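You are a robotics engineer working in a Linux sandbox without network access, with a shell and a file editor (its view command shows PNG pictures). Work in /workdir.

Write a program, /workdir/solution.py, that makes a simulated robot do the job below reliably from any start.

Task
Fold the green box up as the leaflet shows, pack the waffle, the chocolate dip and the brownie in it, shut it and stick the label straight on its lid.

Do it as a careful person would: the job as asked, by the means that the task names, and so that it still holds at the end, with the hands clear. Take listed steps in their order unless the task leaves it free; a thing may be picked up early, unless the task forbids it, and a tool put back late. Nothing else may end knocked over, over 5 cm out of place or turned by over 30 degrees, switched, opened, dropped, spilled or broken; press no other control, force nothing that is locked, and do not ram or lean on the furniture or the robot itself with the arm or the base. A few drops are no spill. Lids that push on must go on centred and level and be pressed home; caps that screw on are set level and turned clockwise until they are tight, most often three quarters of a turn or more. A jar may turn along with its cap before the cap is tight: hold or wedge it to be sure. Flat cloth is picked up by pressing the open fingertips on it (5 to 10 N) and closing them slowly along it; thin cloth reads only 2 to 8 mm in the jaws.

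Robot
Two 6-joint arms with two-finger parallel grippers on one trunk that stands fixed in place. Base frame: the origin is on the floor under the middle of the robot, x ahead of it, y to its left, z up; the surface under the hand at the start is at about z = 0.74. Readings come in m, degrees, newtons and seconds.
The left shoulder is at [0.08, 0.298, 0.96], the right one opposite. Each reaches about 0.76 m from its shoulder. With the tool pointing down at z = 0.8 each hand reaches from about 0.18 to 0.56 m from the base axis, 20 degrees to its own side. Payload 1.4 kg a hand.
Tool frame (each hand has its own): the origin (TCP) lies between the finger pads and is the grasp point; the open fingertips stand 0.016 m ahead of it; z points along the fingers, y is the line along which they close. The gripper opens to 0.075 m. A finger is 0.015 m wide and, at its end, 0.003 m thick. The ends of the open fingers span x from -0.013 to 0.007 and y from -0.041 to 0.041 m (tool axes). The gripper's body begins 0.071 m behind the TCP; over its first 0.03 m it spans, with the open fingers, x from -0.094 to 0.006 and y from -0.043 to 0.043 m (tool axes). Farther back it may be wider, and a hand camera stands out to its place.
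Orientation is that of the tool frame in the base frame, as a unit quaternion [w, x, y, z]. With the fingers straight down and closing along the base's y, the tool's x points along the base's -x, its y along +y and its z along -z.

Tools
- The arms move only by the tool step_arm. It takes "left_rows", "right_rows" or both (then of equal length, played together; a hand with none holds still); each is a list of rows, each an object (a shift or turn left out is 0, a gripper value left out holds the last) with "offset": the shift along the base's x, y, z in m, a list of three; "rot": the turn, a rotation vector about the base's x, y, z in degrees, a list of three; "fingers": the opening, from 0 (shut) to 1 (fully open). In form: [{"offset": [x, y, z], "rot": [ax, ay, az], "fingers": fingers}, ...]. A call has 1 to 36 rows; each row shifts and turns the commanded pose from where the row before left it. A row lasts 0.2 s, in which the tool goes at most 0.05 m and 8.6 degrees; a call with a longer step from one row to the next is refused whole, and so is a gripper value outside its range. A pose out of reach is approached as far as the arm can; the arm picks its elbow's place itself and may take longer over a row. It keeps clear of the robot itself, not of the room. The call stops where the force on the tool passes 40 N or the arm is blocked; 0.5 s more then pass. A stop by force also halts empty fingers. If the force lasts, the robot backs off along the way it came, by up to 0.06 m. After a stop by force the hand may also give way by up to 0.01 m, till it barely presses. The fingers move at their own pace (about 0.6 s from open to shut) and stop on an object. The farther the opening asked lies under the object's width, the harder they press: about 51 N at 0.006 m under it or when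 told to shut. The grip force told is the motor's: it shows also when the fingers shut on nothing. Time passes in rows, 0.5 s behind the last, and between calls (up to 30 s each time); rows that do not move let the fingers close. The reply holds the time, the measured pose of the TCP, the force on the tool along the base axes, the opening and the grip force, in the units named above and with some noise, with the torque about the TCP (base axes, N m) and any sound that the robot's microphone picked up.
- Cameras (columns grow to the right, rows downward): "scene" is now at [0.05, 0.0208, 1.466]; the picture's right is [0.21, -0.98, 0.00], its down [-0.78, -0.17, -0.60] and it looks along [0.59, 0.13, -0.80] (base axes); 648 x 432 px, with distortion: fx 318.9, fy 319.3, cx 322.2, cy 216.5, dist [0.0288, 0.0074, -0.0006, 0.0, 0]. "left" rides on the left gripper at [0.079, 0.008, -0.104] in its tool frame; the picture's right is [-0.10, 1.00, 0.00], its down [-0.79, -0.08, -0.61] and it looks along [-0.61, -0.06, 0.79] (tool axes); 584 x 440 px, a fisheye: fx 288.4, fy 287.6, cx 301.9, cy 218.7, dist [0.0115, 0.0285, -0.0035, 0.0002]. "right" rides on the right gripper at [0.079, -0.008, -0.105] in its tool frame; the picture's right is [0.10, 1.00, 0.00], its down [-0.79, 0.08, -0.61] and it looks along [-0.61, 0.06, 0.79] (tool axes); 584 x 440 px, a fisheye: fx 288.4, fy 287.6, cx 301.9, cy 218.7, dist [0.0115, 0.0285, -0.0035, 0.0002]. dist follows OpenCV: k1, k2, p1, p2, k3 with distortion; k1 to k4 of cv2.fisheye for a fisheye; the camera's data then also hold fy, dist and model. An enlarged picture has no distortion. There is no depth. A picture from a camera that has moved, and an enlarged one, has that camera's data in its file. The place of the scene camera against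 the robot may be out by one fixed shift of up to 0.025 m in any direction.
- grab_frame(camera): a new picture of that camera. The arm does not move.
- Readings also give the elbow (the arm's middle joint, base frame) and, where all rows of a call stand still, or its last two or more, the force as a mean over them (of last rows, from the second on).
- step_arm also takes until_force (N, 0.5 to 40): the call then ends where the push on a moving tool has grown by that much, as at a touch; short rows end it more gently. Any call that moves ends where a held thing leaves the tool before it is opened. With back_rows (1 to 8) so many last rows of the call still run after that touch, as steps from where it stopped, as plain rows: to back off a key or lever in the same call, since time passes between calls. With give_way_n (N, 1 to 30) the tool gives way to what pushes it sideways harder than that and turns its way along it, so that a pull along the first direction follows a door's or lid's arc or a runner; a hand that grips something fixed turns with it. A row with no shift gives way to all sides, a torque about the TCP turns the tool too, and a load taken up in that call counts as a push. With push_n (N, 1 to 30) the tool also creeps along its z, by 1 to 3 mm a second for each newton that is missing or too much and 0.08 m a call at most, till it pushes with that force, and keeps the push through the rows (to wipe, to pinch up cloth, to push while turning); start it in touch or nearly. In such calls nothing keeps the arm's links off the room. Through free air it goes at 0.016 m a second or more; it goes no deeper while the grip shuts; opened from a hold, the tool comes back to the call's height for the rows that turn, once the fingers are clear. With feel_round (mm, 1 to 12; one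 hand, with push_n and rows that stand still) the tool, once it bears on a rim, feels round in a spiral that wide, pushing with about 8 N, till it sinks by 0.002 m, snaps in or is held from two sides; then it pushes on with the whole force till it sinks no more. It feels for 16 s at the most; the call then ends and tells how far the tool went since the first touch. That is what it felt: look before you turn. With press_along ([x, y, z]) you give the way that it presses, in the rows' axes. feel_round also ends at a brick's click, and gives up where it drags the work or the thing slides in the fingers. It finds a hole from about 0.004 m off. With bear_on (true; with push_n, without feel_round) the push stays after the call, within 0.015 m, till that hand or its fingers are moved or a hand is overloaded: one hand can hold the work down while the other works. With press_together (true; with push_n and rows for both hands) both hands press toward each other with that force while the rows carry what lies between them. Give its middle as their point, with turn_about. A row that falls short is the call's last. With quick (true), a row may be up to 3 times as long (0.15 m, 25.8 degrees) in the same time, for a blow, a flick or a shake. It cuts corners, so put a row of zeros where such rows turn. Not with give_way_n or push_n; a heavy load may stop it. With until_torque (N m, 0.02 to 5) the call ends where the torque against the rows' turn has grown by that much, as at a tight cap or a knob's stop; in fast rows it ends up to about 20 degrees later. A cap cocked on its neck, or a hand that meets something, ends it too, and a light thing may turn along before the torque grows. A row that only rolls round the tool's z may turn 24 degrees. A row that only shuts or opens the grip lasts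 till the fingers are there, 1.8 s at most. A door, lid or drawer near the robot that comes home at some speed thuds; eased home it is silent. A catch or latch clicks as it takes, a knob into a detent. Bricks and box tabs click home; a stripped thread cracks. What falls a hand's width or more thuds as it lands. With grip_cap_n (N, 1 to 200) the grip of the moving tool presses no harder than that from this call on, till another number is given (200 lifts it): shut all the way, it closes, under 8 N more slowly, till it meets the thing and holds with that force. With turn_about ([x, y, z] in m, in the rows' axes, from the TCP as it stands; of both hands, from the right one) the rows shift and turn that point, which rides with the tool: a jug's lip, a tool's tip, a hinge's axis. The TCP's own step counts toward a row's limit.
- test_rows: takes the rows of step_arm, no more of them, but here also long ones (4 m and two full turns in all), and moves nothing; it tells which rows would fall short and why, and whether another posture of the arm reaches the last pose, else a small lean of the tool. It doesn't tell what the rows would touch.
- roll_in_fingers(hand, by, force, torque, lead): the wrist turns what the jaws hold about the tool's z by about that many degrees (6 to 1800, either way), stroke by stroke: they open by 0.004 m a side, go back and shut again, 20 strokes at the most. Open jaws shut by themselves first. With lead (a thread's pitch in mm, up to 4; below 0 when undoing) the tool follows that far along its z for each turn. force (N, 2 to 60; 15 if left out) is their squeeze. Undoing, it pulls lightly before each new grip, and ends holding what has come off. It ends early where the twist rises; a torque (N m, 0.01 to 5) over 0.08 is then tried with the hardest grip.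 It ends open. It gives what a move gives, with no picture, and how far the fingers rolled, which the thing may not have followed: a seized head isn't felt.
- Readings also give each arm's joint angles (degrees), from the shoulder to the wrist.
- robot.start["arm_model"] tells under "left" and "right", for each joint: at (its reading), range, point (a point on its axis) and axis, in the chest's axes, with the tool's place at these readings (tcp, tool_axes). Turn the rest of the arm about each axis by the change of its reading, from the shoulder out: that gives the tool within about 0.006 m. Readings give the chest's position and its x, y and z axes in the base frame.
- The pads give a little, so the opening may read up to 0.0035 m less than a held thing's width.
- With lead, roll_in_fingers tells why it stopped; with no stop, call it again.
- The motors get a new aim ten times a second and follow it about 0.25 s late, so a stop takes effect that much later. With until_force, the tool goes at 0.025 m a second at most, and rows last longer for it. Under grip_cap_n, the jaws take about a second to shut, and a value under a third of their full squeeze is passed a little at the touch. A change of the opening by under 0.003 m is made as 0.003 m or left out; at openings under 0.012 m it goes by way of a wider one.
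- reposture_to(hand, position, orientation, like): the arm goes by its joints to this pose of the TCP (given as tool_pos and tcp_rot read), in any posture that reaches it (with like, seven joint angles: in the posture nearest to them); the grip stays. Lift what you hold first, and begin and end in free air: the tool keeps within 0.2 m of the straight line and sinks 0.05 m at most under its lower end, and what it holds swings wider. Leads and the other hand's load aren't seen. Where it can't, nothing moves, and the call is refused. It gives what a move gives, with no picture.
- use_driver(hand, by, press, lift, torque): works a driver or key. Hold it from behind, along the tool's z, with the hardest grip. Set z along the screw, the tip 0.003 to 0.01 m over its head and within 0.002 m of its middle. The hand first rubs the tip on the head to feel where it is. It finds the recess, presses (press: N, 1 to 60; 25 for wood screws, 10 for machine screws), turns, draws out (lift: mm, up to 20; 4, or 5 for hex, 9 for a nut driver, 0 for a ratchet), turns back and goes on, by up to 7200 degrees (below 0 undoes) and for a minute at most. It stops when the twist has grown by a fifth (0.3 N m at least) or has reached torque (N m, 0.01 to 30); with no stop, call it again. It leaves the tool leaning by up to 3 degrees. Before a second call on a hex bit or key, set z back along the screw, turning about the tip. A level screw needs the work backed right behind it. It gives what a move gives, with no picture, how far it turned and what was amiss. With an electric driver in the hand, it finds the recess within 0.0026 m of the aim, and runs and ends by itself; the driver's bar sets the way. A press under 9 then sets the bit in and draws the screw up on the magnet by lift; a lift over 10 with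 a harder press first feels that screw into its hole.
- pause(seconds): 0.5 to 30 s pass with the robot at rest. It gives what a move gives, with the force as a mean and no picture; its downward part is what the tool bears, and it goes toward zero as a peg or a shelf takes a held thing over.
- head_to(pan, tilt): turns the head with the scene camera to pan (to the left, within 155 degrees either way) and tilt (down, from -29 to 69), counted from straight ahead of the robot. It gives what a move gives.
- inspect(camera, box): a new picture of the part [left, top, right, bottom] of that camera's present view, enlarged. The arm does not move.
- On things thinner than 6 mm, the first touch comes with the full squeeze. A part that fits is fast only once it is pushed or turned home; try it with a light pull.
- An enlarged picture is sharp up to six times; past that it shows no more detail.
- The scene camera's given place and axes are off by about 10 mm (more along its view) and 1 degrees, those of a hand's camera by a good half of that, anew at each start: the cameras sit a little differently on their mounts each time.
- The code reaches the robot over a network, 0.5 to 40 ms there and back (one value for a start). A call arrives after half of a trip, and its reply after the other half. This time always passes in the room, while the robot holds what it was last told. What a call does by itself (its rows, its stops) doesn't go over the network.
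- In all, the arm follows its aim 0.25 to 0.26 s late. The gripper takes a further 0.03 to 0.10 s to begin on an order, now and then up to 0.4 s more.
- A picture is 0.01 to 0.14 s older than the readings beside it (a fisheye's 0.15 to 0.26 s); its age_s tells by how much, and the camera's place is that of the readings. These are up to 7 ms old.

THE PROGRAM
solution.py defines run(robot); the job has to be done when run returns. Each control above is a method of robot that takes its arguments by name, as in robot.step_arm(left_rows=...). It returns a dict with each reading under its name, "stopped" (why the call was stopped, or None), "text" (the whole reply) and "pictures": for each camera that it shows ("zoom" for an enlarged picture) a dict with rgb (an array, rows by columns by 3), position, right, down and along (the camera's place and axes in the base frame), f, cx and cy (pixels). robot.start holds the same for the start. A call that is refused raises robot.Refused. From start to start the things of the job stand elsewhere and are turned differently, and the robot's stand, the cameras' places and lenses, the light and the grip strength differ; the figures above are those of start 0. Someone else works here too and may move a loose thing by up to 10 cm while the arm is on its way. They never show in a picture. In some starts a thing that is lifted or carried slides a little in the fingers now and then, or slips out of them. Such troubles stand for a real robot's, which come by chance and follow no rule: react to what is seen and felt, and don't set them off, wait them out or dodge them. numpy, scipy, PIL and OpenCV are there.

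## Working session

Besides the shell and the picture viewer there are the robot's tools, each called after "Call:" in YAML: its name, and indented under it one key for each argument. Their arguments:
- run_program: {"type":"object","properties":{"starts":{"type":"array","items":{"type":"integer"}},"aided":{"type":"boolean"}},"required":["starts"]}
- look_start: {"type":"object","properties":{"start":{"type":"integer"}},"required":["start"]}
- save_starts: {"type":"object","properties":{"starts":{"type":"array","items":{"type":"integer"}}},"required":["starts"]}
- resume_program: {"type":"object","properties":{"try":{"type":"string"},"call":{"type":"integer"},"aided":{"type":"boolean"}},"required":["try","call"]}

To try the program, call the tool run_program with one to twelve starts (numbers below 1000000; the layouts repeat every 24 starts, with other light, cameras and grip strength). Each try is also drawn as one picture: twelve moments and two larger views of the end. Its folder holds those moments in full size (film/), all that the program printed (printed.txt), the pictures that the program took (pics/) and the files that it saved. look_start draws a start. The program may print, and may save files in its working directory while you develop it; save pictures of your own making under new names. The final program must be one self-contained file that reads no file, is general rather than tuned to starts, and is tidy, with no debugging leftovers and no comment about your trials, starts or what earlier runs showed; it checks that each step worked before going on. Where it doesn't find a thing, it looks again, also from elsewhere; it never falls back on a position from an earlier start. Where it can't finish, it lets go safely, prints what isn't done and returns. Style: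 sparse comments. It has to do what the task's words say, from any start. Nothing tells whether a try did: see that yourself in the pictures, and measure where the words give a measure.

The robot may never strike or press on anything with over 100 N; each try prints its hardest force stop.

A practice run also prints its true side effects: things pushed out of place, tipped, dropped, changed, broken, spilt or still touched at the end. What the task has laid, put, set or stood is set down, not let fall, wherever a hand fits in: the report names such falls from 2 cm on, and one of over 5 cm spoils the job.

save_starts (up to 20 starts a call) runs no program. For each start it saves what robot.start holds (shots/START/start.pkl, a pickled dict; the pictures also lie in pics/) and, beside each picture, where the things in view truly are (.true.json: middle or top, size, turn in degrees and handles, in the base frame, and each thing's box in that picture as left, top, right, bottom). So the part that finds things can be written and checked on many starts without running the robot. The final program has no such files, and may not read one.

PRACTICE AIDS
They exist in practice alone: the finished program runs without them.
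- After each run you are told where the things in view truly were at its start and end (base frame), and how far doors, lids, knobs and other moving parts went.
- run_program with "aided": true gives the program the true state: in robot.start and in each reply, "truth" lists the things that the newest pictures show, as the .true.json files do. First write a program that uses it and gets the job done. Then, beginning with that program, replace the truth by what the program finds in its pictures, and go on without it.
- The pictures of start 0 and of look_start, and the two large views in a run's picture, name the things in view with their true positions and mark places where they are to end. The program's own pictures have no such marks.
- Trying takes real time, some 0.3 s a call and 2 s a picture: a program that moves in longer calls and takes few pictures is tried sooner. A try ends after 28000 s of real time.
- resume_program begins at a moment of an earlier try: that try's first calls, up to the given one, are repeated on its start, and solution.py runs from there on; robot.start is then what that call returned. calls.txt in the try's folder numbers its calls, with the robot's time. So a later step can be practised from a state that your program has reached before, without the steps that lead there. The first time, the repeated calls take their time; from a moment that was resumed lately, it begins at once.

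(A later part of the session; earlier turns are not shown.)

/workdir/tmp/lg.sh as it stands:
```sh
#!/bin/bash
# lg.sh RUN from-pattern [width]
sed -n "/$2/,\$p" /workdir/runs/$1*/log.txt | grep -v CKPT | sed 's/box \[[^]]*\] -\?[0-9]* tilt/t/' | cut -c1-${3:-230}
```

Call:
run_program:
  starts: [0,2,6,9,13,19]
  aided: true

```text
start 0: the program ran to its end; ended at 588 s after 322 calls; force stops 1, the hardest at 40 N; side effects: waffle box right back ear is still touched; picture: runs/074_start0/film.png
truly, at the start (base frame, m): green box middle [0.432, 0.085, 0.741], turned -76.0 degrees; waffle middle [0.457, 0.403, 0.749], turned 129.0 degrees; green box inside top [0.435, 0.086, 0.743], turned -76.0 degrees; chocolate dip middle [0.32, 0.573, 0.748], turned -28.0 degrees; brownie middle [0.336, 0.398, 0.748], turned 170.0 degrees; label middle [0.402, -0.283, 0.815], turned -84.0 degrees; label feeder middle [0.439, -0.279, 0.777], turned -84.0 degrees; green box left inner wall middle [0.379, 0.29, 0.741], turned to 0.0 degrees (shut 90.0, open 0.0); green box left front ear middle [0.309, 0.185, 0.741], turned to -0.0 degrees (shut 90.0, open 0.0); green box left wall top middle [0.388, 0.255, 0.741], turned to 0.0 degrees (shut 90.0, open 0.0); green box left outer wall middle [0.397, 0.219, 0.741], turned to 0.0 degrees (shut 90.0, open 0.0); green box left back ear middle [0.491, 0.233, 0.741], turned to 0.0 degrees (shut 90.0, open 0.0); green box front wall middle [0.339, 0.062, 0.741], turned to 0.0 degrees (shut 90.0, open 0.0); green box right inner wall middle [0.485, -0.119, 0.741], turned to 0.0 degrees (shut 90.0, open 0.0); green box back wall middle [0.524, 0.109, 0.741], turned to -0.0 degrees (shut 90.0, open 0.0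); green box right front ear middle [0.372, -0.062, 0.741], turned to -0.0 degrees (shut 90.0, open 0.0)
truly, at the end (base frame, m): green box middle [0.489, 0.038, 0.741], turned -109.0 degrees; waffle middle [0.466, 0.428, 0.749], turned 128.0 degrees; green box inside top [0.493, 0.037, 0.743], turned -109.0 degrees; chocolate dip middle [0.32, 0.573, 0.748], turned -28.0 degrees; brownie middle [0.336, 0.398, 0.748], turned 170.0 degrees; label middle [0.402, -0.283, 0.815], turned -84.0 degrees; green box right back ear middle [0.489, -0.065, 0.773], turned to 95.0 degrees (shut 90.0, open 0.0); green box right front ear middle [0.426, -0.046, 0.773], turned to 90.6 degrees (shut 90.0, open 0.0); green box right outer wall middle [0.446, -0.087, 0.759], turned to 30.9 degrees (shut 90.0, open 0.0); green box right wall top middle [0.436, -0.117, 0.779], turned to 23.7 degrees (shut 90.0, open 0.0); green box right inner wall middle [0.43, -0.135, 0.811], turned to 5.0 degrees (shut 90.0, open 0.0); green box right lid wing middle [0.505, -0.092, 0.87], turned to 0.7 degrees (shut 90.0, open 0.0); green box back wall middle [0.547, 0.018, 0.776], turned to 91.6 degrees (shut 90.0, open 0.0); green box front wall middle [0.432, 0.058, 0.775], turned to 91.5 degrees (shut 90.0, open 0.0); green box lid middle [0.544, 0.019, 0.869], turned to 0.4 degrees (shut 90.0, open 0.0); green box left inner wall middle [0.515, 0.113, 0.8], turned to 86.7 degrees (shut 90.0, open 0.0)
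truly, parts that move: green box left inner wall turns from 90 (shut) to 0 (open) degrees: 0 at the start, 0 to 122.9 on the way, 86.7 at the end; green box left front ear turns from 90 (shut) to 0 (open) degrees: -0 at the start, -78.9 to 172 on the way, 89.4 at the end; green box left wall top turns from 90 (shut) to 0 (open) degrees: 0 at the start, -0.1 to 74.1 on the way, 36.9 at the end; green box left outer wall turns from 90 (shut) to 0 (open) degrees: 0 at the start, 0 to 85.6 on the way, 82.5 at the end; green box left back ear turns from 90 (shut) to 0 (open) degrees: 0 at the start, 0 to 172 on the way, 89.4 at the end; green box front wall turns from 90 (shut) to 0 (open) degrees: 0 at the start, 0 to 162 on the way, 91.5 at the end; green box right inner wall turns from 90 (shut) to 0 (open) degrees: 0 at the start, 0 to 17.8 on the way, 5 at the end; green box back wall turns from 90 (shut) to 0 (open) degrees: -0 at the start, -0 to 92.2 on the way, 91.6 at the end

start 2: the program ran to its end; ended at 851 s after 522 calls; force stops 0; side effects: box brownie on the floor; box brownie was dropped, not set down; brownie was let fall 94 cm into its place; picture: runs/074_start2/film.png
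truly, at the start (base frame, m): green box middle [0.404, -0.057, 0.741], turned -89.0 degrees; waffle middle [0.737, 0.215, 0.749], turned 39.0 degrees; green box inside top [0.408, -0.057, 0.743], turned -89.0 degrees; chocolate dip middle [0.379, 0.241, 0.748], turned -14.0 degrees; brownie middle [0.619, 0.247, 0.748], turned 58.0 degrees; label middle [0.387, -0.423, 0.815], turned -121.0 degrees; green box right front ear middle [0.312, -0.186, 0.741], turned to -0.0 degrees (shut 90.0, open 0.0); green box right outer wall middle [0.406, -0.194, 0.741], turned to 0.0 degrees (shut 90.0, open 0.0); green box right wall top middle [0.407, -0.232, 0.741], turned to 0.0 degrees (shut 90.0, open 0.0); green box right inner wall middle [0.407, -0.268, 0.741], turned to 0.0 degrees (shut 90.0, open 0.0); green box front wall middle [0.309, -0.058, 0.741], turned to 0.0 degrees (shut 90.0, open 0.0); green box right back ear middle [0.5, -0.183, 0.741], turned to 0.0 degrees (shut 90.0, open 0.0); green box back wall middle [0.5, -0.055, 0.741], turned to -0.0 degrees (shut 90.0, open 0.0); green box right lid wing middle [0.596, -0.171, 0.741], turned to 0.0 degrees (shut 90.0, open 0.0); green box left front ear middle [0.308, 0.069, 0.741], turned to -0.0 degrees (shut 90.0, open 0.0); label feeder middle [0.42, -0.442, 0.777], turned -121.0 degrees
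truly, at the end (base frame, m): green box middle [0.435, 0.096, 0.741], turned 178.0 degrees; waffle middle [0.459, 0.065, 0.751], turned -2.0 degrees; green box inside top [0.435, 0.092, 0.743], turned 178.0 degrees; chocolate dip middle [0.392, 0.128, 0.751], turned -116.0 degrees; brownie middle [0.236, 0.463, 0.008], turned 104.0 degrees; label middle [0.387, -0.423, 0.815], turned -121.0 degrees; label feeder middle [0.42, -0.442, 0.777], turned -121.0 degrees; green box right front ear middle [0.336, 0.133, 0.774], turned to 89.6 degrees (shut 90.0, open 0.0); green box right wall top middle [0.335, 0.099, 0.81], turned to 79.5 degrees (shut 90.0, open 0.0); green box front wall middle [0.437, 0.157, 0.775], turned to 89.9 degrees (shut 90.0, open 0.0); green box right outer wall middle [0.332, 0.099, 0.776], turned to 89.7 degrees (shut 90.0, open 0.0); green box right inner wall middle [0.339, 0.098, 0.777], turned to 99.8 degrees (shut 90.0, open 0.0)
truly, parts that move: green box right front ear turns from 90 (shut) to 0 (open) degrees: -0 at the start, -78.9 to 172 on the way, 89.6 at the end; green box right outer wall turns from 90 (shut) to 0 (open) degrees: 0 at the start, 0 to 90.4 on the way, 89.7 at the end; green box right wall top turns from 90 (shut) to 0 (open) degrees: 0 at the start, 0 to 98.1 on the way, 79.5 at the end; green box right inner wall turns from 90 (shut) to 0 (open) degrees: 0 at the start, 0 to 111.6 on the way, 99.8 at the end; green box front wall turns from 90 (shut) to 0 (open) degrees: 0 at the start, 0 to 162.1 on the way, 89.9 at the end; green box right back ear turns from 90 (shut) to 0 (open) degrees: 0 at the start, 0 to 172 on the way, 89.6 at the end; green box back wall turns from 90 (shut) to 0 (open) degrees: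 -0 at the start, -0 to 90.6 on the way, 89.8 at the end; green box right lid wing turns from 90 (shut) to 0 (open) degrees: 0 at the start, 0 to 0.7 on the way, 0.6 at the end

start 6: the program ran to its end; ended at 661 s after 359 calls; force stops 0; side effects: waffle box right back ear is still touched; waffle box right front ear is still touched; picture: runs/074_start6/film.png
truly, at the start (base frame, m): green box middle [0.464, 0.207, 0.741], turned 160.0 degrees; waffle middle [0.487, 0.477, 0.749], turned 83.0 degrees; green box inside top [0.463, 0.203, 0.743], turned 160.0 degrees; chocolate dip middle [0.34, 0.428, 0.748], turned -86.0 degrees; brownie middle [0.276, 0.526, 0.748], turned -27.0 degrees; label middle [0.31, -0.199, 0.815], turned -95.0 degrees; green box right lid wing middle [0.289, 0.069, 0.741], turned to 0.0 degrees (shut 90.0, open 0.0); green box lid middle [0.399, 0.029, 0.741], turned to -0.0 degrees (shut 90.0, open 0.0); green box right back ear middle [0.312, 0.162, 0.741], turned to 0.0 degrees (shut 90.0, open 0.0); green box tuck flap middle [0.368, -0.056, 0.741], turned to -0.0 degrees (shut 90.0, open 0.0); green box back wall middle [0.432, 0.117, 0.741], turned to -0.0 degrees (shut 90.0, open 0.0); green box right outer wall middle [0.335, 0.254, 0.741], turned to 0.0 degrees (shut 90.0, open 0.0); label feeder middle [0.348, -0.202, 0.777], turned -95.0 degrees; green box right wall top middle [0.3, 0.267, 0.741], turned to 0.0 degrees (shut 90.0, open 0.0); green box right inner wall middle [0.266, 0.28, 0.741], turned to 0.0 degrees (shut 90.0, open 0.0); green box left lid wing middle [0.509, -0.012, 0.741], turned to 0.0 degrees (shut 90.0, open 0.0)
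truly, at the end (base frame, m): green box middle [0.445, 0.106, 0.741], turned -101.0 degrees; waffle middle [0.487, 0.477, 0.749], turned 83.0 degrees; green box inside top [0.449, 0.105, 0.743], turned -101.0 degrees; chocolate dip middle [0.34, 0.428, 0.748], turned -86.0 degrees; brownie middle [0.276, 0.526, 0.748], turned -27.0 degrees; label middle [0.31, -0.199, 0.815], turned -95.0 degrees; green box right back ear middle [0.459, 0.001, 0.773], turned to 89.6 degrees (shut 90.0, open 0.0); green box right front ear middle [0.391, 0.007, 0.774], turned to 75.8 degrees (shut 90.0, open 0.0); green box right outer wall middle [0.42, -0.029, 0.746], turned to 8.1 degrees (shut 90.0, open 0.0); green box right wall top middle [0.413, -0.065, 0.753], turned to 26.9 degrees (shut 90.0, open 0.0); green box right lid wing middle [0.479, -0.02, 0.87], turned to 0.7 degrees (shut 90.0, open 0.0); green box right inner wall middle [0.408, -0.094, 0.775], turned to 2.3 degrees (shut 90.0, open 0.0); green box front wall middle [0.385, 0.117, 0.775], turned to 90.5 degrees (shut 90.0, open 0.0); green box back wall middle [0.504, 0.095, 0.776], turned to 92.2 degrees (shut 90.0, open 0.0); green box lid middle [0.501, 0.095, 0.869], turned to -0.8 degrees (shut 90.0, open 0.0); green box left back ear middle [0.495, 0.196, 0.773], turned to 93.8 degrees (shut 90.0, open 0.0)
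truly, parts that move: green box right lid wing turns from 90 (shut) to 0 (open) degrees: 0 at the start, 0 to 0.8 on the way, 0.7 at the end; green box lid turns from 90 (shut) to 0 (open) degrees: -0 at the start, -1.3 to -0 on the way, -0.8 at the end; green box right back ear turns from 90 (shut) to 0 (open) degrees: 0 at the start, 0 to 172 on the way, 89.6 at the end; green box tuck flap turns from 90 (shut) to 0 (open) degrees: -0 at the start, -0 to -0 on the way, 0 at the end; green box back wall turns from 90 (shut) to 0 (open) degrees: -0 at the start, -0 to 92.2 on the way, 92.2 at the end; green box right outer wall turns from 90 (shut) to 0 (open) degrees: 0 at the start, 0 to 68.4 on the way, 8.1 at the end; green box right wall top turns from 90 (shut) to 0 (open) degrees: 0 at the start, -0.3 to 54.5 on the way, 26.9 at the end; green box right inner wall turns from 90 (shut) to 0 (open) degrees: 0 at the start, -0.8 to 14.8 on the way, 2.3 at the end

start 9: the program ran to its end; ended at 612 s after 352 calls; force stops 0; side effects: waffle box right back ear is still touched; picture: runs/074_start9/film.png
truly, at the start (base frame, m): green box middle [0.397, -0.025, 0.741], turned -87.0 degrees; waffle middle [0.607, 0.253, 0.749], turned -78.0 degrees; green box inside top [0.401, -0.025, 0.743], turned -87.0 degrees; chocolate dip middle [0.5, 0.401, 0.748], turned 154.0 degrees; brownie middle [0.375, 0.326, 0.748], turned -4.0 degrees; label middle [0.546, -0.444, 0.815], turned -97.0 degrees; green box right front ear middle [0.31, -0.158, 0.741], turned to -0.0 degrees (shut 90.0, open 0.0); green box front wall middle [0.301, -0.031, 0.741], turned to 0.0 degrees (shut 90.0, open 0.0); green box right outer wall middle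 [0.405, -0.163, 0.741], turned to 0.0 degrees (shut 90.0, open 0.0); green box right wall top middle [0.407, -0.2, 0.741], turned to 0.0 degrees (shut 90.0, open 0.0); green box right inner wall middle [0.409, -0.237, 0.741], turned to 0.0 degrees (shut 90.0, open 0.0); green box right back ear middle [0.498, -0.147, 0.741], turned to 0.0 degrees (shut 90.0, open 0.0); green box back wall middle [0.492, -0.02, 0.741], turned to -0.0 degrees (shut 90.0, open 0.0); green box left front ear middle [0.295, 0.096, 0.741], turned to -0.0 degrees (shut 90.0, open 0.0); green box left outer wall middle [0.389, 0.112, 0.741], turned to 0.0 degrees (shut 90.0, open 0.0); green box left wall top middle [0.386, 0.149, 0.741], turned to 0.0 degrees (shut 90.0, open 0.0)
truly, at the end (base frame, m): green box middle [0.431, 0.036, 0.741], turned -94.0 degrees; waffle middle [0.58, 0.302, 0.749], turned -78.0 degrees; green box inside top [0.435, 0.035, 0.743], turned -94.0 degrees; chocolate dip middle [0.5, 0.401, 0.748], turned 154.0 degrees; brownie middle [0.363, 0.323, 0.748], turned -5.0 degrees; label middle [0.546, -0.444, 0.815], turned -97.0 degrees; green box right back ear middle [0.458, -0.064, 0.773], turned to 94.0 degrees (shut 90.0, open 0.0); green box right front ear middle [0.39, -0.068, 0.774], turned to 77.1 degrees (shut 90.0, open 0.0); green box right outer wall middle [0.423, -0.101, 0.748], turned to 11.2 degrees (shut 90.0, open 0.0); green box right wall top middle [0.42, -0.137, 0.757], turned to 21.6 degrees (shut 90.0, open 0.0); green box right lid wing middle [0.48, -0.085, 0.87], turned to 0.7 degrees (shut 90.0, open 0.0); green box right inner wall middle [0.419, -0.166, 0.779], turned to 6.1 degrees (shut 90.0, open 0.0); green box back wall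 middle [0.491, 0.032, 0.776], turned to 92.2 degrees (shut 90.0, open 0.0); green box front wall middle [0.37, 0.039, 0.775], turned to 90.0 degrees (shut 90.0, open 0.0); green box lid middle [0.488, 0.032, 0.869], turned to -0.4 degrees (shut 90.0, open 0.0); green box left back ear middle [0.47, 0.13, 0.773], turned to 95.7 degrees (shut 90.0, open 0.0)
truly, parts that move: green box right front ear turns from 90 (shut) to 0 (open) degrees: -0 at the start, -78.9 to 172 on the way, 77.1 at the end; green box front wall turns from 90 (shut) to 0 (open) degrees: 0 at the start, 0 to 162.1 on the way, 90 at the end; green box right outer wall turns from 90 (shut) to 0 (open) degrees: 0 at the start, 0 to 72.2 on the way, 11.2 at the end; green box right wall top turns from 90 (shut) to 0 (open) degrees: 0 at the start, -0.1 to 45.4 on the way, 21.6 at the end; green box right inner wall turns from 90 (shut) to 0 (open) degrees: 0 at the start, 0 to 18.2 on the way, 6.1 at the end; green box right back ear turns from 90 (shut) to 0 (open) degrees: 0 at the start, 0 to 172 on the way, 94 at the end; green box back wall turns from 90 (shut) to 0 (open) degrees: -0 at the start, -0 to 92.2 on the way, 92.2 at the end; green box left front ear turns from 90 (shut) to 0 (open) degrees: -0 at the start, -78.9 to 172 on the way, 90.3 at the end

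start 13: the program ran to its end; ended at 1029 s after 602 calls; force stops 0; side effects: box brownie on the floor; box brownie was dropped, not set down; brownie was let fall 95 cm into its place; picture: runs/074_start13/film.png
truly, at the start (base frame, m): green box middle [0.551, 0.025, 0.741], turned 59.0 degrees; waffle middle [0.537, 0.402, 0.749], turned -91.0 degrees; green box inside top [0.547, 0.027, 0.743], turned 59.0 degrees; chocolate dip middle [0.41, 0.321, 0.748], turned 25.0 degrees; label middle [0.44, -0.296, 0.815], turned -92.0 degrees; green box tuck flap middle [0.311, 0.169, 0.741], turned to -0.0 degrees (shut 90.0, open 0.0); green box lid middle [0.388, 0.123, 0.741], turned to -0.0 degrees (shut 90.0, open 0.0); green box right lid wing middle [0.449, 0.223, 0.741], turned to 0.0 degrees (shut 90.0, open 0.0); green box left lid wing middle [0.327, 0.022, 0.741], turned to 0.0 degrees (shut 90.0, open 0.0); green box left back ear middle [0.404, -0.036, 0.741], turned to 0.0 degrees (shut 90.0, open 0.0); green box back wall middle [0.469, 0.074, 0.741], turned to -0.0 degrees (shut 90.0, open 0.0); green box right back ear middle [0.536, 0.183, 0.741], turned to 0.0 degrees (shut 90.0, open 0.0); green box left inner wall middle [0.441, -0.156, 0.741], turned to 0.0 degrees (shut 90.0, open 0.0); green box left wall top middle [0.46, -0.125, 0.741], turned to 0.0 degrees (shut 90.0, open 0.0); green box left outer wall middle [0.479, -0.093, 0.741], turned to 0.0 degrees (shut 90.0, open 0.0); green box right outer wall middle [0.622, 0.142, 0.741], turned to 0.0 degrees (shut 90.0, open 0.0)
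truly, at the end (base frame, m): green box middle [0.457, 0.094, 0.741], turned 179.0 degrees; waffle middle [0.476, 0.062, 0.752], turned -1.0 degrees; green box inside top [0.457, 0.09, 0.743], turned 179.0 degrees; chocolate dip middle [0.417, 0.126, 0.751], turned -80.0 degrees; brownie middle [0.25, 0.469, 0.008], turned -64.0 degrees; label middle [0.44, -0.296, 0.815], turned -92.0 degrees; label feeder middle [0.478, -0.297, 0.777], turned -92.0 degrees; green box right wall top middle [0.357, 0.097, 0.81], turned to 80.2 degrees (shut 90.0, open 0.0); green box front wall middle [0.459, 0.156, 0.775], turned to 89.4 degrees (shut 90.0, open 0.0); green box right outer wall middle [0.354, 0.097, 0.776], turned to 89.7 degrees (shut 90.0, open 0.0); green box right inner wall middle [0.361, 0.097, 0.777], turned to 99.2 degrees (shut 90.0, open 0.0)
truly, parts that move: green box tuck flap turns from 90 (shut) to 0 (open) degrees: -0 at the start, -0 to -0 on the way, 0 at the end; green box lid turns from 90 (shut) to 0 (open) degrees: -0 at the start, -0.7 to 0.1 on the way, -0.2 at the end; green box right lid wing turns from 90 (shut) to 0 (open) degrees: 0 at the start, 0 to 0.8 on the way, 0.7 at the end; green box left lid wing turns from 90 (shut) to 0 (open) degrees: 0 at the start, 0 to 0.1 on the way, 0 at the end; green box left back ear turns from 90 (shut) to 0 (open) degrees: 0 at the start, 0 to 172 on the way, 89.6 at the end; green box back wall turns from 90 (shut) to 0 (open) degrees: -0 at the start, -0 to 90 on the way, 89.9 at the end; green box right back ear turns from 90 (shut) to 0 (open) degrees: 0 at the start, 0 to 172 on the way, 89.6 at the end; green box left inner wall turns from 90 (shut) to 0 (open) degrees: 0 at the start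, -0.6 to 109.7 on the way, 96.6 at the end

start 19: the program ran to its end; ended at 589 s after 334 calls; force stops 1, the hardest at 43 N; side effects: waffle box right back ear is still touched; picture: runs/074_start19/film.png
truly, at the start (base frame, m): green box middle [0.455, -0.081, 0.741], turned -119.0 degrees; waffle middle [0.627, 0.272, 0.749], turned 133.0 degrees; green box inside top [0.458, -0.083, 0.743], turned -119.0 degrees; chocolate dip middle [0.495, 0.284, 0.748], turned 61.0 degrees; brownie middle [0.396, 0.412, 0.748], turned 42.0 degrees; label middle [0.522, -0.446, 0.815], turned -98.0 degrees; green box right front ear middle [0.311, -0.147, 0.741], turned to -0.0 degrees (shut 90.0, open 0.0); green box front wall middle [0.372, -0.035, 0.741], turned to 0.0 degrees (shut 90.0, open 0.0); green box right outer wall middle [0.389, -0.201, 0.741], turned to 0.0 degrees (shut 90.0, open 0.0); green box right wall top middle [0.37, -0.234, 0.741], turned to 0.0 degrees (shut 90.0, open 0.0); green box right inner wall middle [0.353, -0.266, 0.741], turned to 0.0 degrees (shut 90.0, open 0.0); green box left front ear middle [0.434, 0.076, 0.741], turned to -0.0 degrees (shut 90.0, open 0.0); green box right back ear middle [0.476, -0.238, 0.741], turned to 0.0 degrees (shut 90.0, open 0.0); green box back wall middle [0.539, -0.127, 0.741], turned to -0.0 degrees (shut 90.0, open 0.0); green box left outer wall middle [0.521, 0.039, 0.741], turned to 0.0 degrees (shut 90.0, open 0.0); green box left wall top middle [0.539, 0.072, 0.741], turned to 0.0 degrees (shut 90.0, open 0.0)
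truly, at the end (base frame, m): green box middle [0.452, 0.033, 0.741], turned -107.0 degrees; waffle middle [0.627, 0.272, 0.749], turned 133.0 degrees; green box inside top [0.456, 0.032, 0.743], turned -107.0 degrees; chocolate dip middle [0.48, 0.375, 0.748], turned 62.0 degrees; brownie middle [0.396, 0.412, 0.748], turned 42.0 degrees; label middle [0.522, -0.446, 0.815], turned -98.0 degrees; green box right front ear middle [0.383, -0.059, 0.778], turned to 73.5 degrees (shut 90.0, open 0.0); green box right outer wall middle [0.414, -0.094, 0.759], turned to 31.1 degrees (shut 90.0, open 0.0); green box right wall top middle [0.405, -0.124, 0.78], turned to 24.2 degrees (shut 90.0, open 0.0); green box right inner wall middle [0.4, -0.141, 0.811], turned to 5.4 degrees (shut 90.0, open 0.0); green box right lid wing middle [0.475, -0.097, 0.87], turned to 0.7 degrees (shut 90.0, open 0.0); green box back wall middle [0.51, 0.015, 0.776], turned to 91.4 degrees (shut 90.0, open 0.0); green box front wall middle [0.389, 0.052, 0.775], turned to 82.1 degrees (shut 90.0, open 0.0); green box lid middle [0.509, 0.016, 0.869], turned to -1.2 degrees (shut 90.0, open 0.0); green box left inner wall middle [0.476, 0.112, 0.784], turned to 93.7 degrees (shut 90.0, open 0.0); green box left wall top middle [0.482, 0.13, 0.811], turned to 58.5 degrees (shut 90.0, open 0.0)
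truly, parts that move: green box right front ear turns from 90 (shut) to 0 (open) degrees: -0 at the start, -78.9 to 172 on the way, 73.5 at the end; green box front wall turns from 90 (shut) to 0 (open) degrees: 0 at the start, 0 to 162.1 on the way, 82.1 at the end; green box right outer wall turns from 90 (shut) to 0 (open) degrees: 0 at the start, -0.1 to 71 on the way, 31.1 at the end; green box right wall top turns from 90 (shut) to 0 (open) degrees: 0 at the start, -0.2 to 50.5 on the way, 24.2 at the end; green box right inner wall turns from 90 (shut) to 0 (open) degrees: 0 at the start, 0 to 18 on the way, 5.4 at the end; green box left front ear turns from 90 (shut) to 0 (open) degrees: -0 at the start, -78.9 to 172 on the way, 89.4 at the end; green box right back ear turns from 90 (shut) to 0 (open) degrees: 0 at the start, 0 to 172 on the way, 88.4 at the end; green box back wall turns from 90 (shut) to 0 (open) degrees: -0 at the start, -0 to 92.2 on the way, 91.4 at the end
```

```bash
cd /workdir; for s in 0 9 19; do echo "=== $s"; tmp/lg.sh 074_start$s "== lock_sides" 230 | sed 's/(the readings.*//' | head -22; done
```

```text
=== 0
[233] == lock_sides
[251] look back [419.  81.] -94 F=92 B=75 feL=91? beL=94 oL=29? tL=28? iL=6? feR=91 beR=94 oR=32 tR=24 iR=5 wR=1
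[256] look back bearR [412.  88.] -97 F=90 B=30? lid=-1? feL=91 beL=94? oL=28 tL=28 iL=6 feR=91? beR=94? oR=47? tR=24? iR=5 wR=1?
[257] STOPPED stopped in row 16 (left hand): the force on the tool passed its limit at 40 N 
[257] trying stopped in row 16 (left hand): the force on the tool passed its limit at 40 N 
[261] look [481.  42.] -104 F=92 B=32 lid=-1? feL=91 beL=94 oL=28 tL=28 iL=6 feR=91 beR=94 oR=31 tR=24? iR=5? wR=1?
[265] look [476.  43.] -104 F=92 B=31 lid=-1? feL=91 beL=94 oL=28 tL=28 iL=6 feR=91 beR=94 oR=31 tR=24? iR=5? wR=1?
[281] look back [481.  44.] -106 F=92 B=92 lid=-1 feL=91? beL=94 oL=28? tL=28? iL=6? feR=91 beR=98 oR=31 tR=24 iR=5 wR=1
[286] trying a finger has landed on the side wall
[291] look outerL [481.  43.] -107 F=92 B=92 lid=-1 feL=91? beL=92? oL=84? tL=46? iL=73 wL=-3? feR=91 beR=97 oR=31 tR=24 iR=5 wR=1
[296] trying a finger has landed on the side wall
[301] look outerL [483.  43.] -107 F=92 B=92 feL=89? beL=89? oL=85? tL=42? iL=80 wL=-1? feR=91 beR=96 oR=31 tR=24 iR=5 wR=1
[306] trying a finger has landed on the side wall
[311] look outerL [484.  41.] -108 F=92 B=92 feL=89? beL=89? oL=85? tL=37? iL=86 wL=1? feR=91 beR=95 oR=31 tR=24 iR=5 wR=1
[316] trying a finger has landed on the side wall
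[321] look outerL [485.  41.] -108 F=92 B=92 feL=89? beL=89? oL=86? tL=37? iL=87 wL=1? feR=91 beR=95 oR=31 tR=24 iR=5 wR=1
[321] TROUBLE the left side is not locked ['                     ~~~~~~~~~~~~~~~^^', '    self.lock_side(L)', '  File "solution.py", line 1730, in lock_side']
[322] end t 0 | F=92 B=92 iL=87 feR=91 beR=95 oR=31 tR=24 iR=5 wR=1 
=== 9
[250] == lock_sides
[268] look back [424.  42.] -89 F=92 B=92 lid=-1 feL=92? beL=96 oL=33? tL=23? iL=7? feR=88 beR=99 oR=34 tR=22 iR=6 wR=1
[275] shut t 0 | feL=90 beL=90 oL=90 tL=60 iL=120 feR=88 beR=98 oR=34 tR=22 iR=6 l tip [-101.4   -1.4   17.9] err [-7.7  3.6 -0.4] F [-7. -3.  7.] w15
[278] down 0 t 0 | feL=90 beL=90 oL=90 tL=61 iL=119 feR=88 beR=98 oR=34 tR=22 iR=6 l tip [-99.   -6.   16.4] err [ 1.  -1.  -5.6] F [ 2.  2. 11.] w9
[280] leaned 0 t 0 | feL=90 beL=90 oL=90 tL=67 iL=112 feR=87 beR=98 oR=29 tR=22 iR=6 l tip [-101.8    6.5   11.3] err [ -1.8 -20.5  -5.7] F [-1. -6. 12.] w10
[281] palm 0 t 0 | feL=90 beL=90 oL=90 tL=69 iL=111 feR=86 beR=98 oR=28 tR=22 iR=6 l tip [-101.3    9.     9.9] err [ -1.3 -18.   -0.1] F [-1. -8. 30.] w9
[282] palm 0 t 0 | feL=90 beL=90 oL=90 tL=69 iL=111 feR=86 beR=98 oR=28 tR=22 iR=6 l tip [-100.7    9.1    9.1] err [ -0.7 -17.9  -0.9] F [-1. -7. 35.] w9
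[289] look outerL [428.  41.] -91 F=91 B=91 lid=-1 feL=89? beL=90 oL=52? tL=40? iL=70? wL=-4? feR=86 beR=98 oR=27 tR=22 iR=6 wR=1
[296] shut t 0 | feL=90 beL=96 oL=23 tL=65 iL=113 feR=86 beR=98 oR=22 tR=22 iR=6 l tip [-100.3   -9.4   13.6] err [-6.7 -4.4 -4.8] F [-7. -4.  7.] w8
[299] down 0 t 0 | feL=91 beL=96 oL=24 tL=65 iL=113 feR=85 beR=98 oR=26 tR=22 iR=6 l tip [-97.3 -10.1  13.1] err [ 2.7 -5.1 -8.9] F [2. 2. 9.] w3
[301] leaned 0 t 0 | feL=92 beL=96 oL=15 tL=62 iL=113 feR=83 beR=97 oR=26 tR=22 iR=6 l tip [-100.3    1.6    6.4] err [ -0.3 -25.4 -10.6] F [ 1. -5. 10.] w3
[302] palm 0 t 0 | feL=92 beL=96 oL=15 tL=61 iL=113 feR=83 beR=97 oR=25 tR=22 iR=6 l tip [-99.1   4.6   6.7] err [  0.9 -22.4  -3.3] F [-1. -8. 32.] w3
[309] look outerL [427.  39.] -91 F=89 B=92 lid=-1 feL=92? beL=96 oL=14? tL=56? iL=70? wL=-2? feR=81 beR=96 oR=26 tR=22 iR=6 wR=1
[316] shut t 0 | feL=90 beL=96 oL=15 tL=66 iL=111 feR=81 beR=96 oR=20 tR=22 iR=6 l tip [-101.2   -9.2   13.8] err [-7.6 -4.2 -4.6] F [-6. -2.  7.] w8
[319] down 0 t 0 | feL=91 beL=96 oL=13 tL=62 iL=106 feR=81 beR=96 oR=21 tR=22 iR=6 l tip [-98.7  -9.2  13.4] err [ 1.3 -4.2 -8.6] F [ 2.  2. 10.] w3
[321] leaned 0 t 0 | feL=91 beL=96 oL=10 tL=62 iL=108 feR=81 beR=96 oR=6 tR=22 wR=1 l tip [-101.7    4.4    7.2] err [ -1.7 -22.6  -9.8] F [-4. -7. 15.] w3
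[322] palm 0 t 0 | feL=92 beL=96 oL=10 tL=62 iL=107 feR=81 beR=96 oR=6 tR=22 wR=1 l tip [-100.3    7.6    8.1] err [ -0.3 -19.4  -1.9] F [-3. -9. 30.] w3
[323] palm 0 t 0 | feL=92 beL=96 oL=11 tL=62 iL=107 feR=81 beR=96 oR=5 tR=22 wR=1 l tip [-100.5    6.7    4.8] err [ -0.5 -20.3  -5.2] F [-2. -7. 36.] w3
[330] look outerL [428.  40.] -92 F=90 B=92 feL=92? beL=96 tL=53? iL=70? wL=-1? feR=80 beR=95 oR=14 tR=22 iR=6 wR=1
[337] shut t 0 | feL=90 beL=96 oL=14 tL=66 iL=110 feR=80 beR=96 oR=10 tR=22 wR=1 l tip [-102.    -9.2   14.5] err [-8.4 -4.2 -3.8] F [-7. -3.  6.] w8
[340] down 0 t 0 | feL=92 beL=96 oL=13 tL=61 iL=105 feR=80 beR=96 oR=10 tR=22 wR=1 l tip [-98.2  -9.5  13.9] err [ 1.8 -4.5 -8.1] F [ 3.  2. 11.] w3
[342] leaned 0 t 0 | feL=90 beL=96 oL=8 tL=61 iL=108 feR=79 beR=95 oR=3 tR=22 wR=1 l tip [-103.     6.1    7.9] err [ -3.  -20.9  -9.1] F [-0. -5.  5.] w3
=== 19
[237] == lock_sides
[248] TEXT ['the right forearm leant on something, up to 5 N']
[254] look back [421.  41.] -93 F=92 B=92 lid=-1 feL=92? beL=95 oL=34? tL=28? iL=7? feR=89 beR=98 oR=34 tR=24 iR=6 wR=1
[261] shut t 0 | feL=90 beL=90 oL=90 tL=58 iL=121 feR=87 beR=97 oR=32 tR=24 iR=6 l tip [-94.9   1.1  23.6] err [-1.3  6.1  5.3] F [-6. -3.  7.] w16
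[264] down 0 t 0 | feL=90 beL=90 oL=90 tL=60 iL=120 feR=87 beR=97 oR=32 tR=24 iR=6 l tip [-92.5  -4.3  22.9] err [7.5 0.7 0.9] F [ 1.  2. 16.] w9
[266] leaned 0 t 0 | feL=90 beL=90 oL=90 tL=60 iL=119 feR=87 beR=96 oR=32 tR=24 iR=6 l tip [-95.4   1.   21.3] err [  4.6 -26.    4.3] F [ -1. -10.  27.] w9
[267] STOPPED stopped in row 5 (left hand): the force on the tool passed its limit at 43 N 
[268] trying stopped in row 5 (left hand): the force on the tool passed its limit at 43 N 
[273] look outerL [432.  31.] -97 F=85 B=91 lid=-1 feL=90? beL=90? oL=95? tL=61? iL=99 wL=-4? feR=86 beR=97 oR=32 tR=24 iR=6 wR=1
[280] shut t 0 | feL=90 beL=90 oL=90 tL=60 iL=120 feR=86 beR=97 oR=32 tR=24 iR=5 l tip [-103.   -13.3    8.4] err [-9.4 -8.3 -9.9] F [-6. -5.  6.] w17
[283] down 0 t 0 | feL=90 beL=90 oL=90 tL=60 iL=119 feR=86 beR=97 oR=32 tR=24 iR=5 l tip [-99.7 -13.3  10.3] err [  0.3  -8.3 -11.7] F [ 1.  1. 16.] w9
[285] leaned 0 t 0 | feL=90 beL=90 oL=90 tL=61 iL=119 feR=81 beR=94 oR=32 tR=24 iR=5 l tip [-102.9    2.8    8.7] err [ -2.9 -24.2  -8.3] F [-2. -8. 14.] w9
[286] palm 0 t 0 | feL=90 beL=90 oL=90 tL=61 iL=118 feR=81 beR=93 oR=32 tR=24 iR=5 l tip [-103.5    3.5    5.9] err [ -3.5 -23.5  -4.1] F [ -3. -13.  33.] w9
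[293] look outerL [439.  31.] -101 F=82 B=91 lid=-1 feL=89? beL=90? oL=94? tL=60? iL=92 wL=-2? feR=80 beR=93 oR=32 tR=24 iR=5 wR=1
[300] shut t 0 | feL=90 beL=90 oL=90 tL=58 iL=121 feR=80 beR=93 oR=32 tR=24 iR=5 l tip [-103.4  -13.     8.6] err [-9.8 -8.  -9.7] F [-6. -4.  5.] w17
[303] down 0 t 0 | feL=90 beL=90 oL=90 tL=60 iL=119 feR=80 beR=93 oR=32 tR=24 iR=5 l tip [-100.2  -12.7    9.9] err [ -0.2  -7.7 -12.1] F [ 0.  0. 16.] w9
[305] leaned 0 t 0 | feL=90 beL=90 oL=90 tL=65 iL=114 feR=79 beR=92 oR=32 tR=24 iR=5 l tip [-101.5    0.    12. ] err [ -1.5 -27.   -5. ] F [-3. -7. 15.] w10
[306] palm 0 t 0 | feL=90 beL=90 oL=90 tL=67 iL=112 feR=78 beR=92 oR=32 tR=24 iR=5 l tip [-100.5    6.4   10.1] err [ -0.5 -20.6   0.1] F [ -3. -12.  35.] w9
[313] look outerL [445.  30.] -104 F=83 B=91 lid=-1 feL=90? beL=90? oL=94? tL=67? iL=94 wL=-2? feR=78 beR=91 oR=32 tR=24 iR=5 wR=1
[320] shut t 0 | feL=90 beL=90 oL=90 tL=60 iL=120 feR=77 beR=91 oR=32 tR=24 iR=5 l tip [-102.8  -13.3    8.3] err [ -9.2  -8.3 -10.1] F [-6. -7.  7.] w17
[323] down 0 t 0 | feL=90 beL=90 oL=90 tL=61 iL=119 feR=77 beR=91 oR=32 tR=24 iR=5 l tip [-99.7 -13.2   9.7] err [  0.3  -8.2 -12.3] F [ 1.  1. 14.] w9
[325] leaned 0 t 0 | feL=90 beL=90 oL=90 tL=61 iL=118 feR=74 beR=88 oR=32 tR=24 iR=5 l tip [-102.1   -0.5    8. ] err [ -2.1 -27.5  -9. ] F [ -1. -11.  16.] w9
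```

```bash
cd /workdir && for s in 2 13; do echo "=== $s"; tmp/lg.sh 074_start$s "== lock_sides" 200 | sed 's/(the readings.*//; s/feL=.*oL=/oL=/; s/feR=[0-9?]* beR=[0-9?]* //' | grep -v "palm\|leaned"; done
```

```text
=== 2
[235] == lock_sides
[251] look back [413.  40.] -95 F=92 B=90 lid=-1 oL=30? tL=29? iL=4? oR=25 tR=28 iR=6 wR=1
[258] shut t 0 | oL=90 tL=68 iL=112 oR=25 tR=28 iR=6 l tip [-99.5  -7.5  13.6] err [-5.9 -2.5 -4.8] F [-6. -2.  7.] w15
[261] TEXT ['heard: click, click']
[261] down 2 t 0 | oL=90 tL=81 iL=100 oR=24 tR=28 iR=6 l tip [-96.9 -10.   13.2] err [ 3.1 -5.  -8.8] F [ 2.  1. 12.] w10
[271] look outerR [417.  36.] -97 F=90 B=91 lid=-1 oL=90 tL=90 iL=90 oR=26? tR=28? iR=6? wR=1?
[278] shut t 0 | oL=90 tL=90 iL=90 oR=90 tR=68 iR=112 r tip [101.3  -0.8  19.9] err [7.7 4.2 1.6] F [ 7. -1.  7.] w16
[281] down 0 t 0 | oL=90 tL=90 iL=90 oR=90 tR=76 iR=104 r tip [99.7 -5.6 18.6] err [-0.3 -0.6 -3.4] F [-0.  0. 13.] w9
[287] TEXT ['heard: click, click']
[295] look [420.  39.] -96 F=90? B=90? lid=-1? oL=90 tL=89 iL=91 oR=90? tR=80? iR=100? wR=1?
[295] == pack_food
[303] look [420.  37.] -96 F=90 B=90 lid=-1 oL=90 tL=89 iL=92 oR=95? tR=80? iR=100 wR=1?
[314] look [428.  99.] 180 F=90 B=90? lid=-1? oL=90? tL=88? iL=92? oR=90 tR=80 iR=100
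[315] survey w[737, 215, 749],39,t0 c[371, 349, 748],-15,t0 b[619, 247, 748],58,t0 l[387, -423, 815],-121,t0
[327] gripped brownie w[737, 215, 749],39,t0 c[371, 349, 748],-15,t0 b[618, 245, 748],58,t0 l[387, -423, 815],-121,t0 l tip [-188.  -149.2    4.3] err [ 2.   1.  -0.4] F [-4.  1.  1.] w55
[333] set down w[737, 215, 749],39,t0 c[371, 349, 748],-15,t0 b[493, 249, 748],58,t0 l[387, -423, 815],-121,t0 l tip [ -63.4 -151.2    4.7] err [-1.1 -0.9  0. ] F [4. 0. 4.] w55
[337] survey w[737, 215, 749],39,t0 c[371, 349, 748],-15,t0 b[493, 249, 748],58,t0 l[387, -423, 815],-121,t0
[345] touch w[737, 215, 747],39,t0 c[371, 349, 748],-15,t0 b[493, 249, 748],58,t0 l[387, -423, 815],-121,t0 l tip [-269.6 -105.1   13.2] err [ 7.  -1.4 -6.9] F [4. 0. 5.] w0
[347] pulled w[544, 379, 747],37,t0 c[371, 349, 748],-15,t0 b[493, 249, 748],58,t0 l[387, -423, 815],-121,t0 l tip [ -72.8 -270.1   17. ] err [ 2.1 -0.3 -3.1] F [-3.  1.  2.] w0
[350] survey w[538, 380, 748],37,t0 c[371, 349, 748],-15,t0 b[493, 249, 748],58,t0 l[387, -423, 815],-121,t0
[364] gripped waffle w[545, 373, 750],37,t2 c[371, 349, 748],-15,t0 b[493, 249, 748],58,t0 l[387, -423, 815],-121,t0 l tip [-111.  -282.4    8.2] err [-5.1  0.5  6.8] F [-3. -1. -1.] w47
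[377] set down w[458, 72, 764],-2,t18 c[371, 349, 748],-15,t0 b[493, 249, 748],58,t0 l[387, -423, 815],-121,t0 l tip [-28.7  25.1  17.9] err [-6.7  0.4  6.4] F [ 1. -2. 13.] w46
[380] pushed w[458, 63, 751],-2,t0 c[371, 349, 748],-15,t0 b[493, 249, 748],58,t0 l[387, -423, 815],-121,t0 l tip [-23.   29.9  19.4] err [-1.   7.2  3.9] F [-1. -0.  4.] w48
[384] survey w[459, 65, 751],-2,t0 c[371, 349, 748],-15,t0 b[493, 249, 748],58,t0 l[387, -423, 815],-121,t0
[385] survey w[459, 65, 751],-2,t0 c[371, 349, 748],-15,t0 b[493, 249, 748],58,t0 l[387, -423, 815],-121,t0
[398] gripped chocolate dip w[459, 65, 751],-2,t0 c[372, 345, 749],-15,t0 b[493, 249, 748],58,t0 l[387, -423, 815],-121,t0 l tip [  67.8 -250.9    2.4] err [-3.3  0.4 -1.1] F [-2. -0.  0.] w52
[412] set down w[459, 65, 751],-2,t0 c[392, 128, 754],-115,t5 b[493, 249, 748],58,t0 l[387, -423, 815],-121,t0 l tip [ 44.8 -24.7   6.3] err [ 1.4 -0.9 -1. ] F [-0.  2. -4.] w52
[416] survey w[459, 65, 751],-2,t0 c[392, 128, 751],-116,t0 b[493, 249, 748],58,t0 l[387, -423, 815],-121,t0
[417] survey w[459, 65, 751],-2,t0 c[392, 128, 751],-116,t0 b[493, 249, 748],58,t0 l[387, -423, 815],-121,t0
[426] gripped brownie w[459, 65, 751],-2,t0 c[392, 128, 751],-116,t0 b[493, 248, 748],58,t0 l[387, -423, 815],-121,t0 l tip [ -53.6 -154.2    2.4] err [ 0.3  0.3 -1. ] F [ 1. -1.  4.] w55
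[436] set down w[459, 65, 751],-2,t0 c[392, 128, 751],-116,t0 b[470, 120, 752],-2,t1 l[387, -423, 815],-121,t0 l tip [-32.9 -23.1   5.2] err [-0.9  0.7  0.2] F [ 4. -2.  1.] w55
[440] survey w[459, 65, 751],-2,t0 c[392, 128, 751],-116,t0 b[243, 468, 965],114,t18 l[387, -423, 815],-121,t0
[441] TEXT ['heard: thud']
[445] survey w[459, 65, 751],-2,t0 c[392, 128, 751],-116,t0 b[236, 463, 8],104,t0 l[387, -423, 815],-121,t0
[457] gripped brownie w[459, 65, 751],-2,t0 c[392, 128, 751],-116,t0 b[236, 463, 8],104,t0 l[387, -423, 815],-121,t0 l tip [ 215.4 -358.1    5.5] err [3.1 2.2 0.8] F [-2. -1. -0.] w0
[461] survey w[459, 65, 751],-2,t0 c[392, 128, 751],-116,t0 b[236, 463, 8],104,t0 l[387, -423, 815],-121,t0
[473] gripped brownie w[459, 65, 751],-2,t0 c[392, 128, 751],-116,t0 b[236, 463, 8],104,t0 l[387, -423, 815],-121,t0 l tip [ 213.8 -359.8    5.7] err [1.5 0.5 1. ] F [-2. -1. -1.] w0
[477] survey w[459, 65, 751],-2,t0 c[392, 128, 751],-116,t0 b[236, 463, 8],104,t0 l[387, -423, 815],-121,t0
[486] gripped brownie w[459, 65, 751],-2,t0 c[392, 128, 751],-116,t0 b[236, 463, 8],104,t0 l[387, -423, 815],-121,t0 l tip [ 215.  -358.9    4.1] err [ 2.8  1.4 -0.6] F [-2. -1. -2.] w0
[490] survey w[459, 65, 751],-2,t0 c[392, 128, 751],-116,t0 b[236, 463, 8],104,t0 l[387, -423, 815],-121,t0
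[502] gripped brownie w[459, 65, 751],-2,t0 c[392, 128, 751],-116,t0 b[236, 463, 8],104,t0 l[387, -423, 815],-121,t0 l tip [ 214.8 -358.4    4.1] err [ 2.5  1.9 -0.6] F [-2. -1. -1.] w0
[506] survey w[459, 65, 751],-2,t0 c[392, 128, 751],-116,t0 b[236, 463, 8],104,t0 l[387, -423, 815],-121,t0
[518] gripped brownie w[459, 65, 751],-2,t0 c[392, 128, 751],-116,t0 b[236, 463, 8],104,t0 l[387, -423, 815],-121,t0 l tip [ 214.7 -359.4    4.9] err [2.4 0.9 0.3] F [-2. -1. -1.] w0
[521] TROUBLE the brownie is not in the box ['Traceback (most recent call last):', "    note('==',name); getattr(j,name)(); ckpt(j,name)", '  File "solution.py", line 1777, in pack_food']
[522] end t 0 | F=90 feR=90 oR=90 tR=80 iR=100 
=== 13
[333] == lock_sides
[351] look back [437.  53.] -87 F=92 B=89 lid=-1 oL=26? tL=32? oR=31 tR=24 iR=4 wR=1
[358] shut t 0 | oL=90 tL=70 iL=110 oR=28 tR=24 iR=4 l tip [-100.8   -8.2   17.9] err [-7.2 -3.2 -0.5] F [-5. -3.  7.] w16
[361] down 0 t 0 | oL=90 tL=76 iL=104 oR=27 tR=24 iR=4 l tip [-98.9  -9.8  17.9] err [ 1.1 -4.8 -4.1] F [ 1.  3. 11.] w9
[364] TEXT ['heard: click, click']
[373] look outerR [447.  47.] -92 F=90 B=90 lid=-1 oL=90 tL=80 iL=100 oR=14? tR=24? iR=4? wR=1?
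[380] shut t 0 | oL=90 tL=80 iL=100 oR=90 tR=69 iR=111 r tip [99.3 -0.3 18.8] err [5.7 4.7 0.4] F [ 8. -4.  6.] w16
[383] TEXT ['heard: click, click']
[383] down 2 t 0 | oL=90 tL=80 iL=100 oR=90 tR=80 iR=100 r tip [98.1 -8.3 10. ] err [ -1.9  -3.3 -12. ] F [-3.  2.  7.] w10
[398] look [453.  49.] -88 F=89? B=90? lid=-1? oL=90 tL=80 iL=99 oR=90? tR=80? iR=99? wR=1?
[398] == pack_food
[407] look [453.  48.] -88 F=89 B=90 lid=-1 oL=90 tL=80 iL=100 oR=95? tR=80? iR=99 wR=1?
[418] look [452. 100.] 179 F=89 B=90? oL=90? tL=80? iL=100? oR=90 tR=80 iR=99 wR=1?
[419] survey w[529, 429, 749],-92,t0 c[426, 381, 748],25,t0 b[736, 359, 748],-4,t0 l[440, -296, 815],-92,t0
[433] gripped waffle w[532, 429, 749],-93,t0 c[426, 381, 748],25,t0 b[736, 359, 748],-4,t0 l[440, -296, 815],-92,t0 l tip [ -67.9 -330.8   -1.2] err [ 2.3  1.6 -2.6] F [-3. -1.  0.] w46
[446] set down w[475, 74, 774],-2,t18 c[426, 381, 748],25,t0 b[736, 359, 748],-4,t0 l[440, -296, 815],-92,t0 l tip [-27.3  24.6  17.1] err [-5.3 -0.1  5.6] F [ 3. -3.  9.] w46
[449] pushed w[474, 65, 752],-1,t0 c[426, 381, 748],25,t0 b[736, 359, 748],-4,t0 l[440, -296, 815],-92,t0 l tip [-23.3  27.   19.9] err [-1.3  4.3  4.4] F [-4.  1.  3.] w51
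[453] survey w[475, 64, 752],-1,t0 c[426, 381, 748],25,t0 b[736, 359, 748],-4,t0 l[440, -296, 815],-92,t0
[454] survey w[475, 64, 752],-1,t0 c[426, 381, 748],25,t0 b[736, 359, 748],-4,t0 l[440, -296, 815],-92,t0
[466] gripped chocolate dip w[475, 64, 752],-1,t0 c[427, 375, 749],24,t0 b[736, 359, 748],-4,t0 l[440, -296, 815],-92,t0 l tip [  32.5 -286.1    4. ] err [-2.3 -0.6  0.5] F [0. 0. 3.] w51
[473] set down w[475, 64, 752],-1,t0 c[416, 127, 757],-80,t4 b[736, 359, 748],-4,t0 l[440, -296, 815],-92,t0 l tip [ 44.4 -24.4   7.3] err [ 1.  -0.6 -0.1] F [-0. -0.  2.] w51
[477] survey w[475, 64, 752],-1,t0 c[416, 127, 751],-80,t0 b[736, 359, 748],-4,t0 l[440, -296, 815],-92,t0
[478] survey w[475, 64, 752],-1,t0 c[416, 127, 751],-80,t0 b[736, 359, 748],-4,t0 l[440, -296, 815],-92,t0
[487] gripped brownie w[475, 64, 752],-1,t0 c[416, 127, 751],-80,t0 b[735, 351, 749],-5,t1 l[440, -296, 815],-92,t0 l tip [-276.1 -268.8    6. ] err [-0.7  0.  -0.4] F [ 5. -0.  2.] w39
[500] set down w[475, 64, 752],-1,t0 c[416, 127, 751],-80,t0 b[588, 363, 748],-5,t0 l[440, -296, 815],-92,t0 l tip [-125.1 -276.1    8. ] err [-3.2 -1.2  1.6] F [5. 0. 3.] w39
[504] survey w[475, 64, 752],-1,t0 c[416, 127, 751],-80,t0 b[588, 363, 748],-5,t0 l[440, -296, 815],-92,t0
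[518] gripped brownie w[475, 64, 752],-1,t0 c[416, 127, 751],-80,t0 b[587, 364, 749],-6,t0 l[440, -296, 815],-92,t0 l tip [-123.  -269.4   -0.1] err [ 3.4  2.  -3.5] F [ 0. -0. -0.] w54
[529] set down w[476, 62, 751],-1,t1 c[417, 126, 751],-80,t0 b[492, 108, 760],179,t26 l[440, -296, 815],-92,t0 l tip [-33.3 -23.9   4.5] err [-1.3 -0.1 -0.5] F [ 5. -2.  2.] w54
[533] survey w[476, 62, 752],-1,t0 c[417, 126, 751],-80,t0 b[250, 471, 975],-66,t8 l[440, -296, 815],-92,t0
[534] TEXT ['heard: thud']
[541] gripped brownie w[476, 62, 752],-1,t0 c[417, 126, 751],-80,t0 b[250, 469, 8],-64,t0 l[440, -296, 815],-92,t0 l tip [ 214.3 -368.9    3.7] err [-2.3  0.5  2.3] F [-0. -0. -2.] w0
[545] survey w[476, 62, 752],-1,t0 c[417, 126, 751],-80,t0 b[250, 469, 8],-64,t0 l[440, -296, 815],-92,t0
[555] gripped brownie w[476, 62, 752],-1,t0 c[417, 126, 751],-80,t0 b[250, 469, 8],-64,t0 l[440, -296, 815],-92,t0 l tip [ 214.7 -370.6    0.5] err [-2.  -1.2 -0.9] F [ 1. -1. -0.] w0
[559] survey w[476, 62, 752],-1,t0 c[417, 126, 751],-80,t0 b[250, 469, 8],-64,t0 l[440, -296, 815],-92,t0
[569] gripped brownie w[476, 62, 752],-1,t0 c[417, 126, 751],-80,t0 b[250, 469, 8],-64,t0 l[440, -296, 815],-92,t0 l tip [ 215.9 -369.2    1.1] err [-0.7  0.2 -0.3] F [1. 1. 1.] w0
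[573] survey w[476, 62, 752],-1,t0 c[417, 126, 751],-80,t0 b[250, 469, 8],-64,t0 l[440, -296, 815],-92,t0
[584] gripped brownie w[476, 62, 752],-1,t0 c[417, 126, 751],-80,t0 b[250, 469, 8],-64,t0 l[440, -296, 815],-92,t0 l tip [ 215.3 -369.5    0.8] err [-1.3 -0.2 -0.6] F [ 1. -1.  1.] w0
[588] survey w[476, 62, 752],-1,t0 c[417, 126, 751],-80,t0 b[250, 469, 8],-64,t0 l[440, -296, 815],-92,t0
[598] gripped brownie w[476, 62, 752],-1,t0 c[417, 126, 751],-80,t0 b[250, 469, 8],-64,t0 l[440, -296, 815],-92,t0 l tip [ 214.9 -370.5    2.2] err [-1.7 -1.1  0.8] F [-1. -0. -2.] w0
[601] TROUBLE the brownie is not in the box ['Traceback (most recent call last):', "    note('==',name); getattr(j,name)(); ckpt(j,name)", '  File "solution.py", line 1777, in pack_food']
[602] end t 0 | F=89 feR=90 oR=90 tR=80 iR=99 
```

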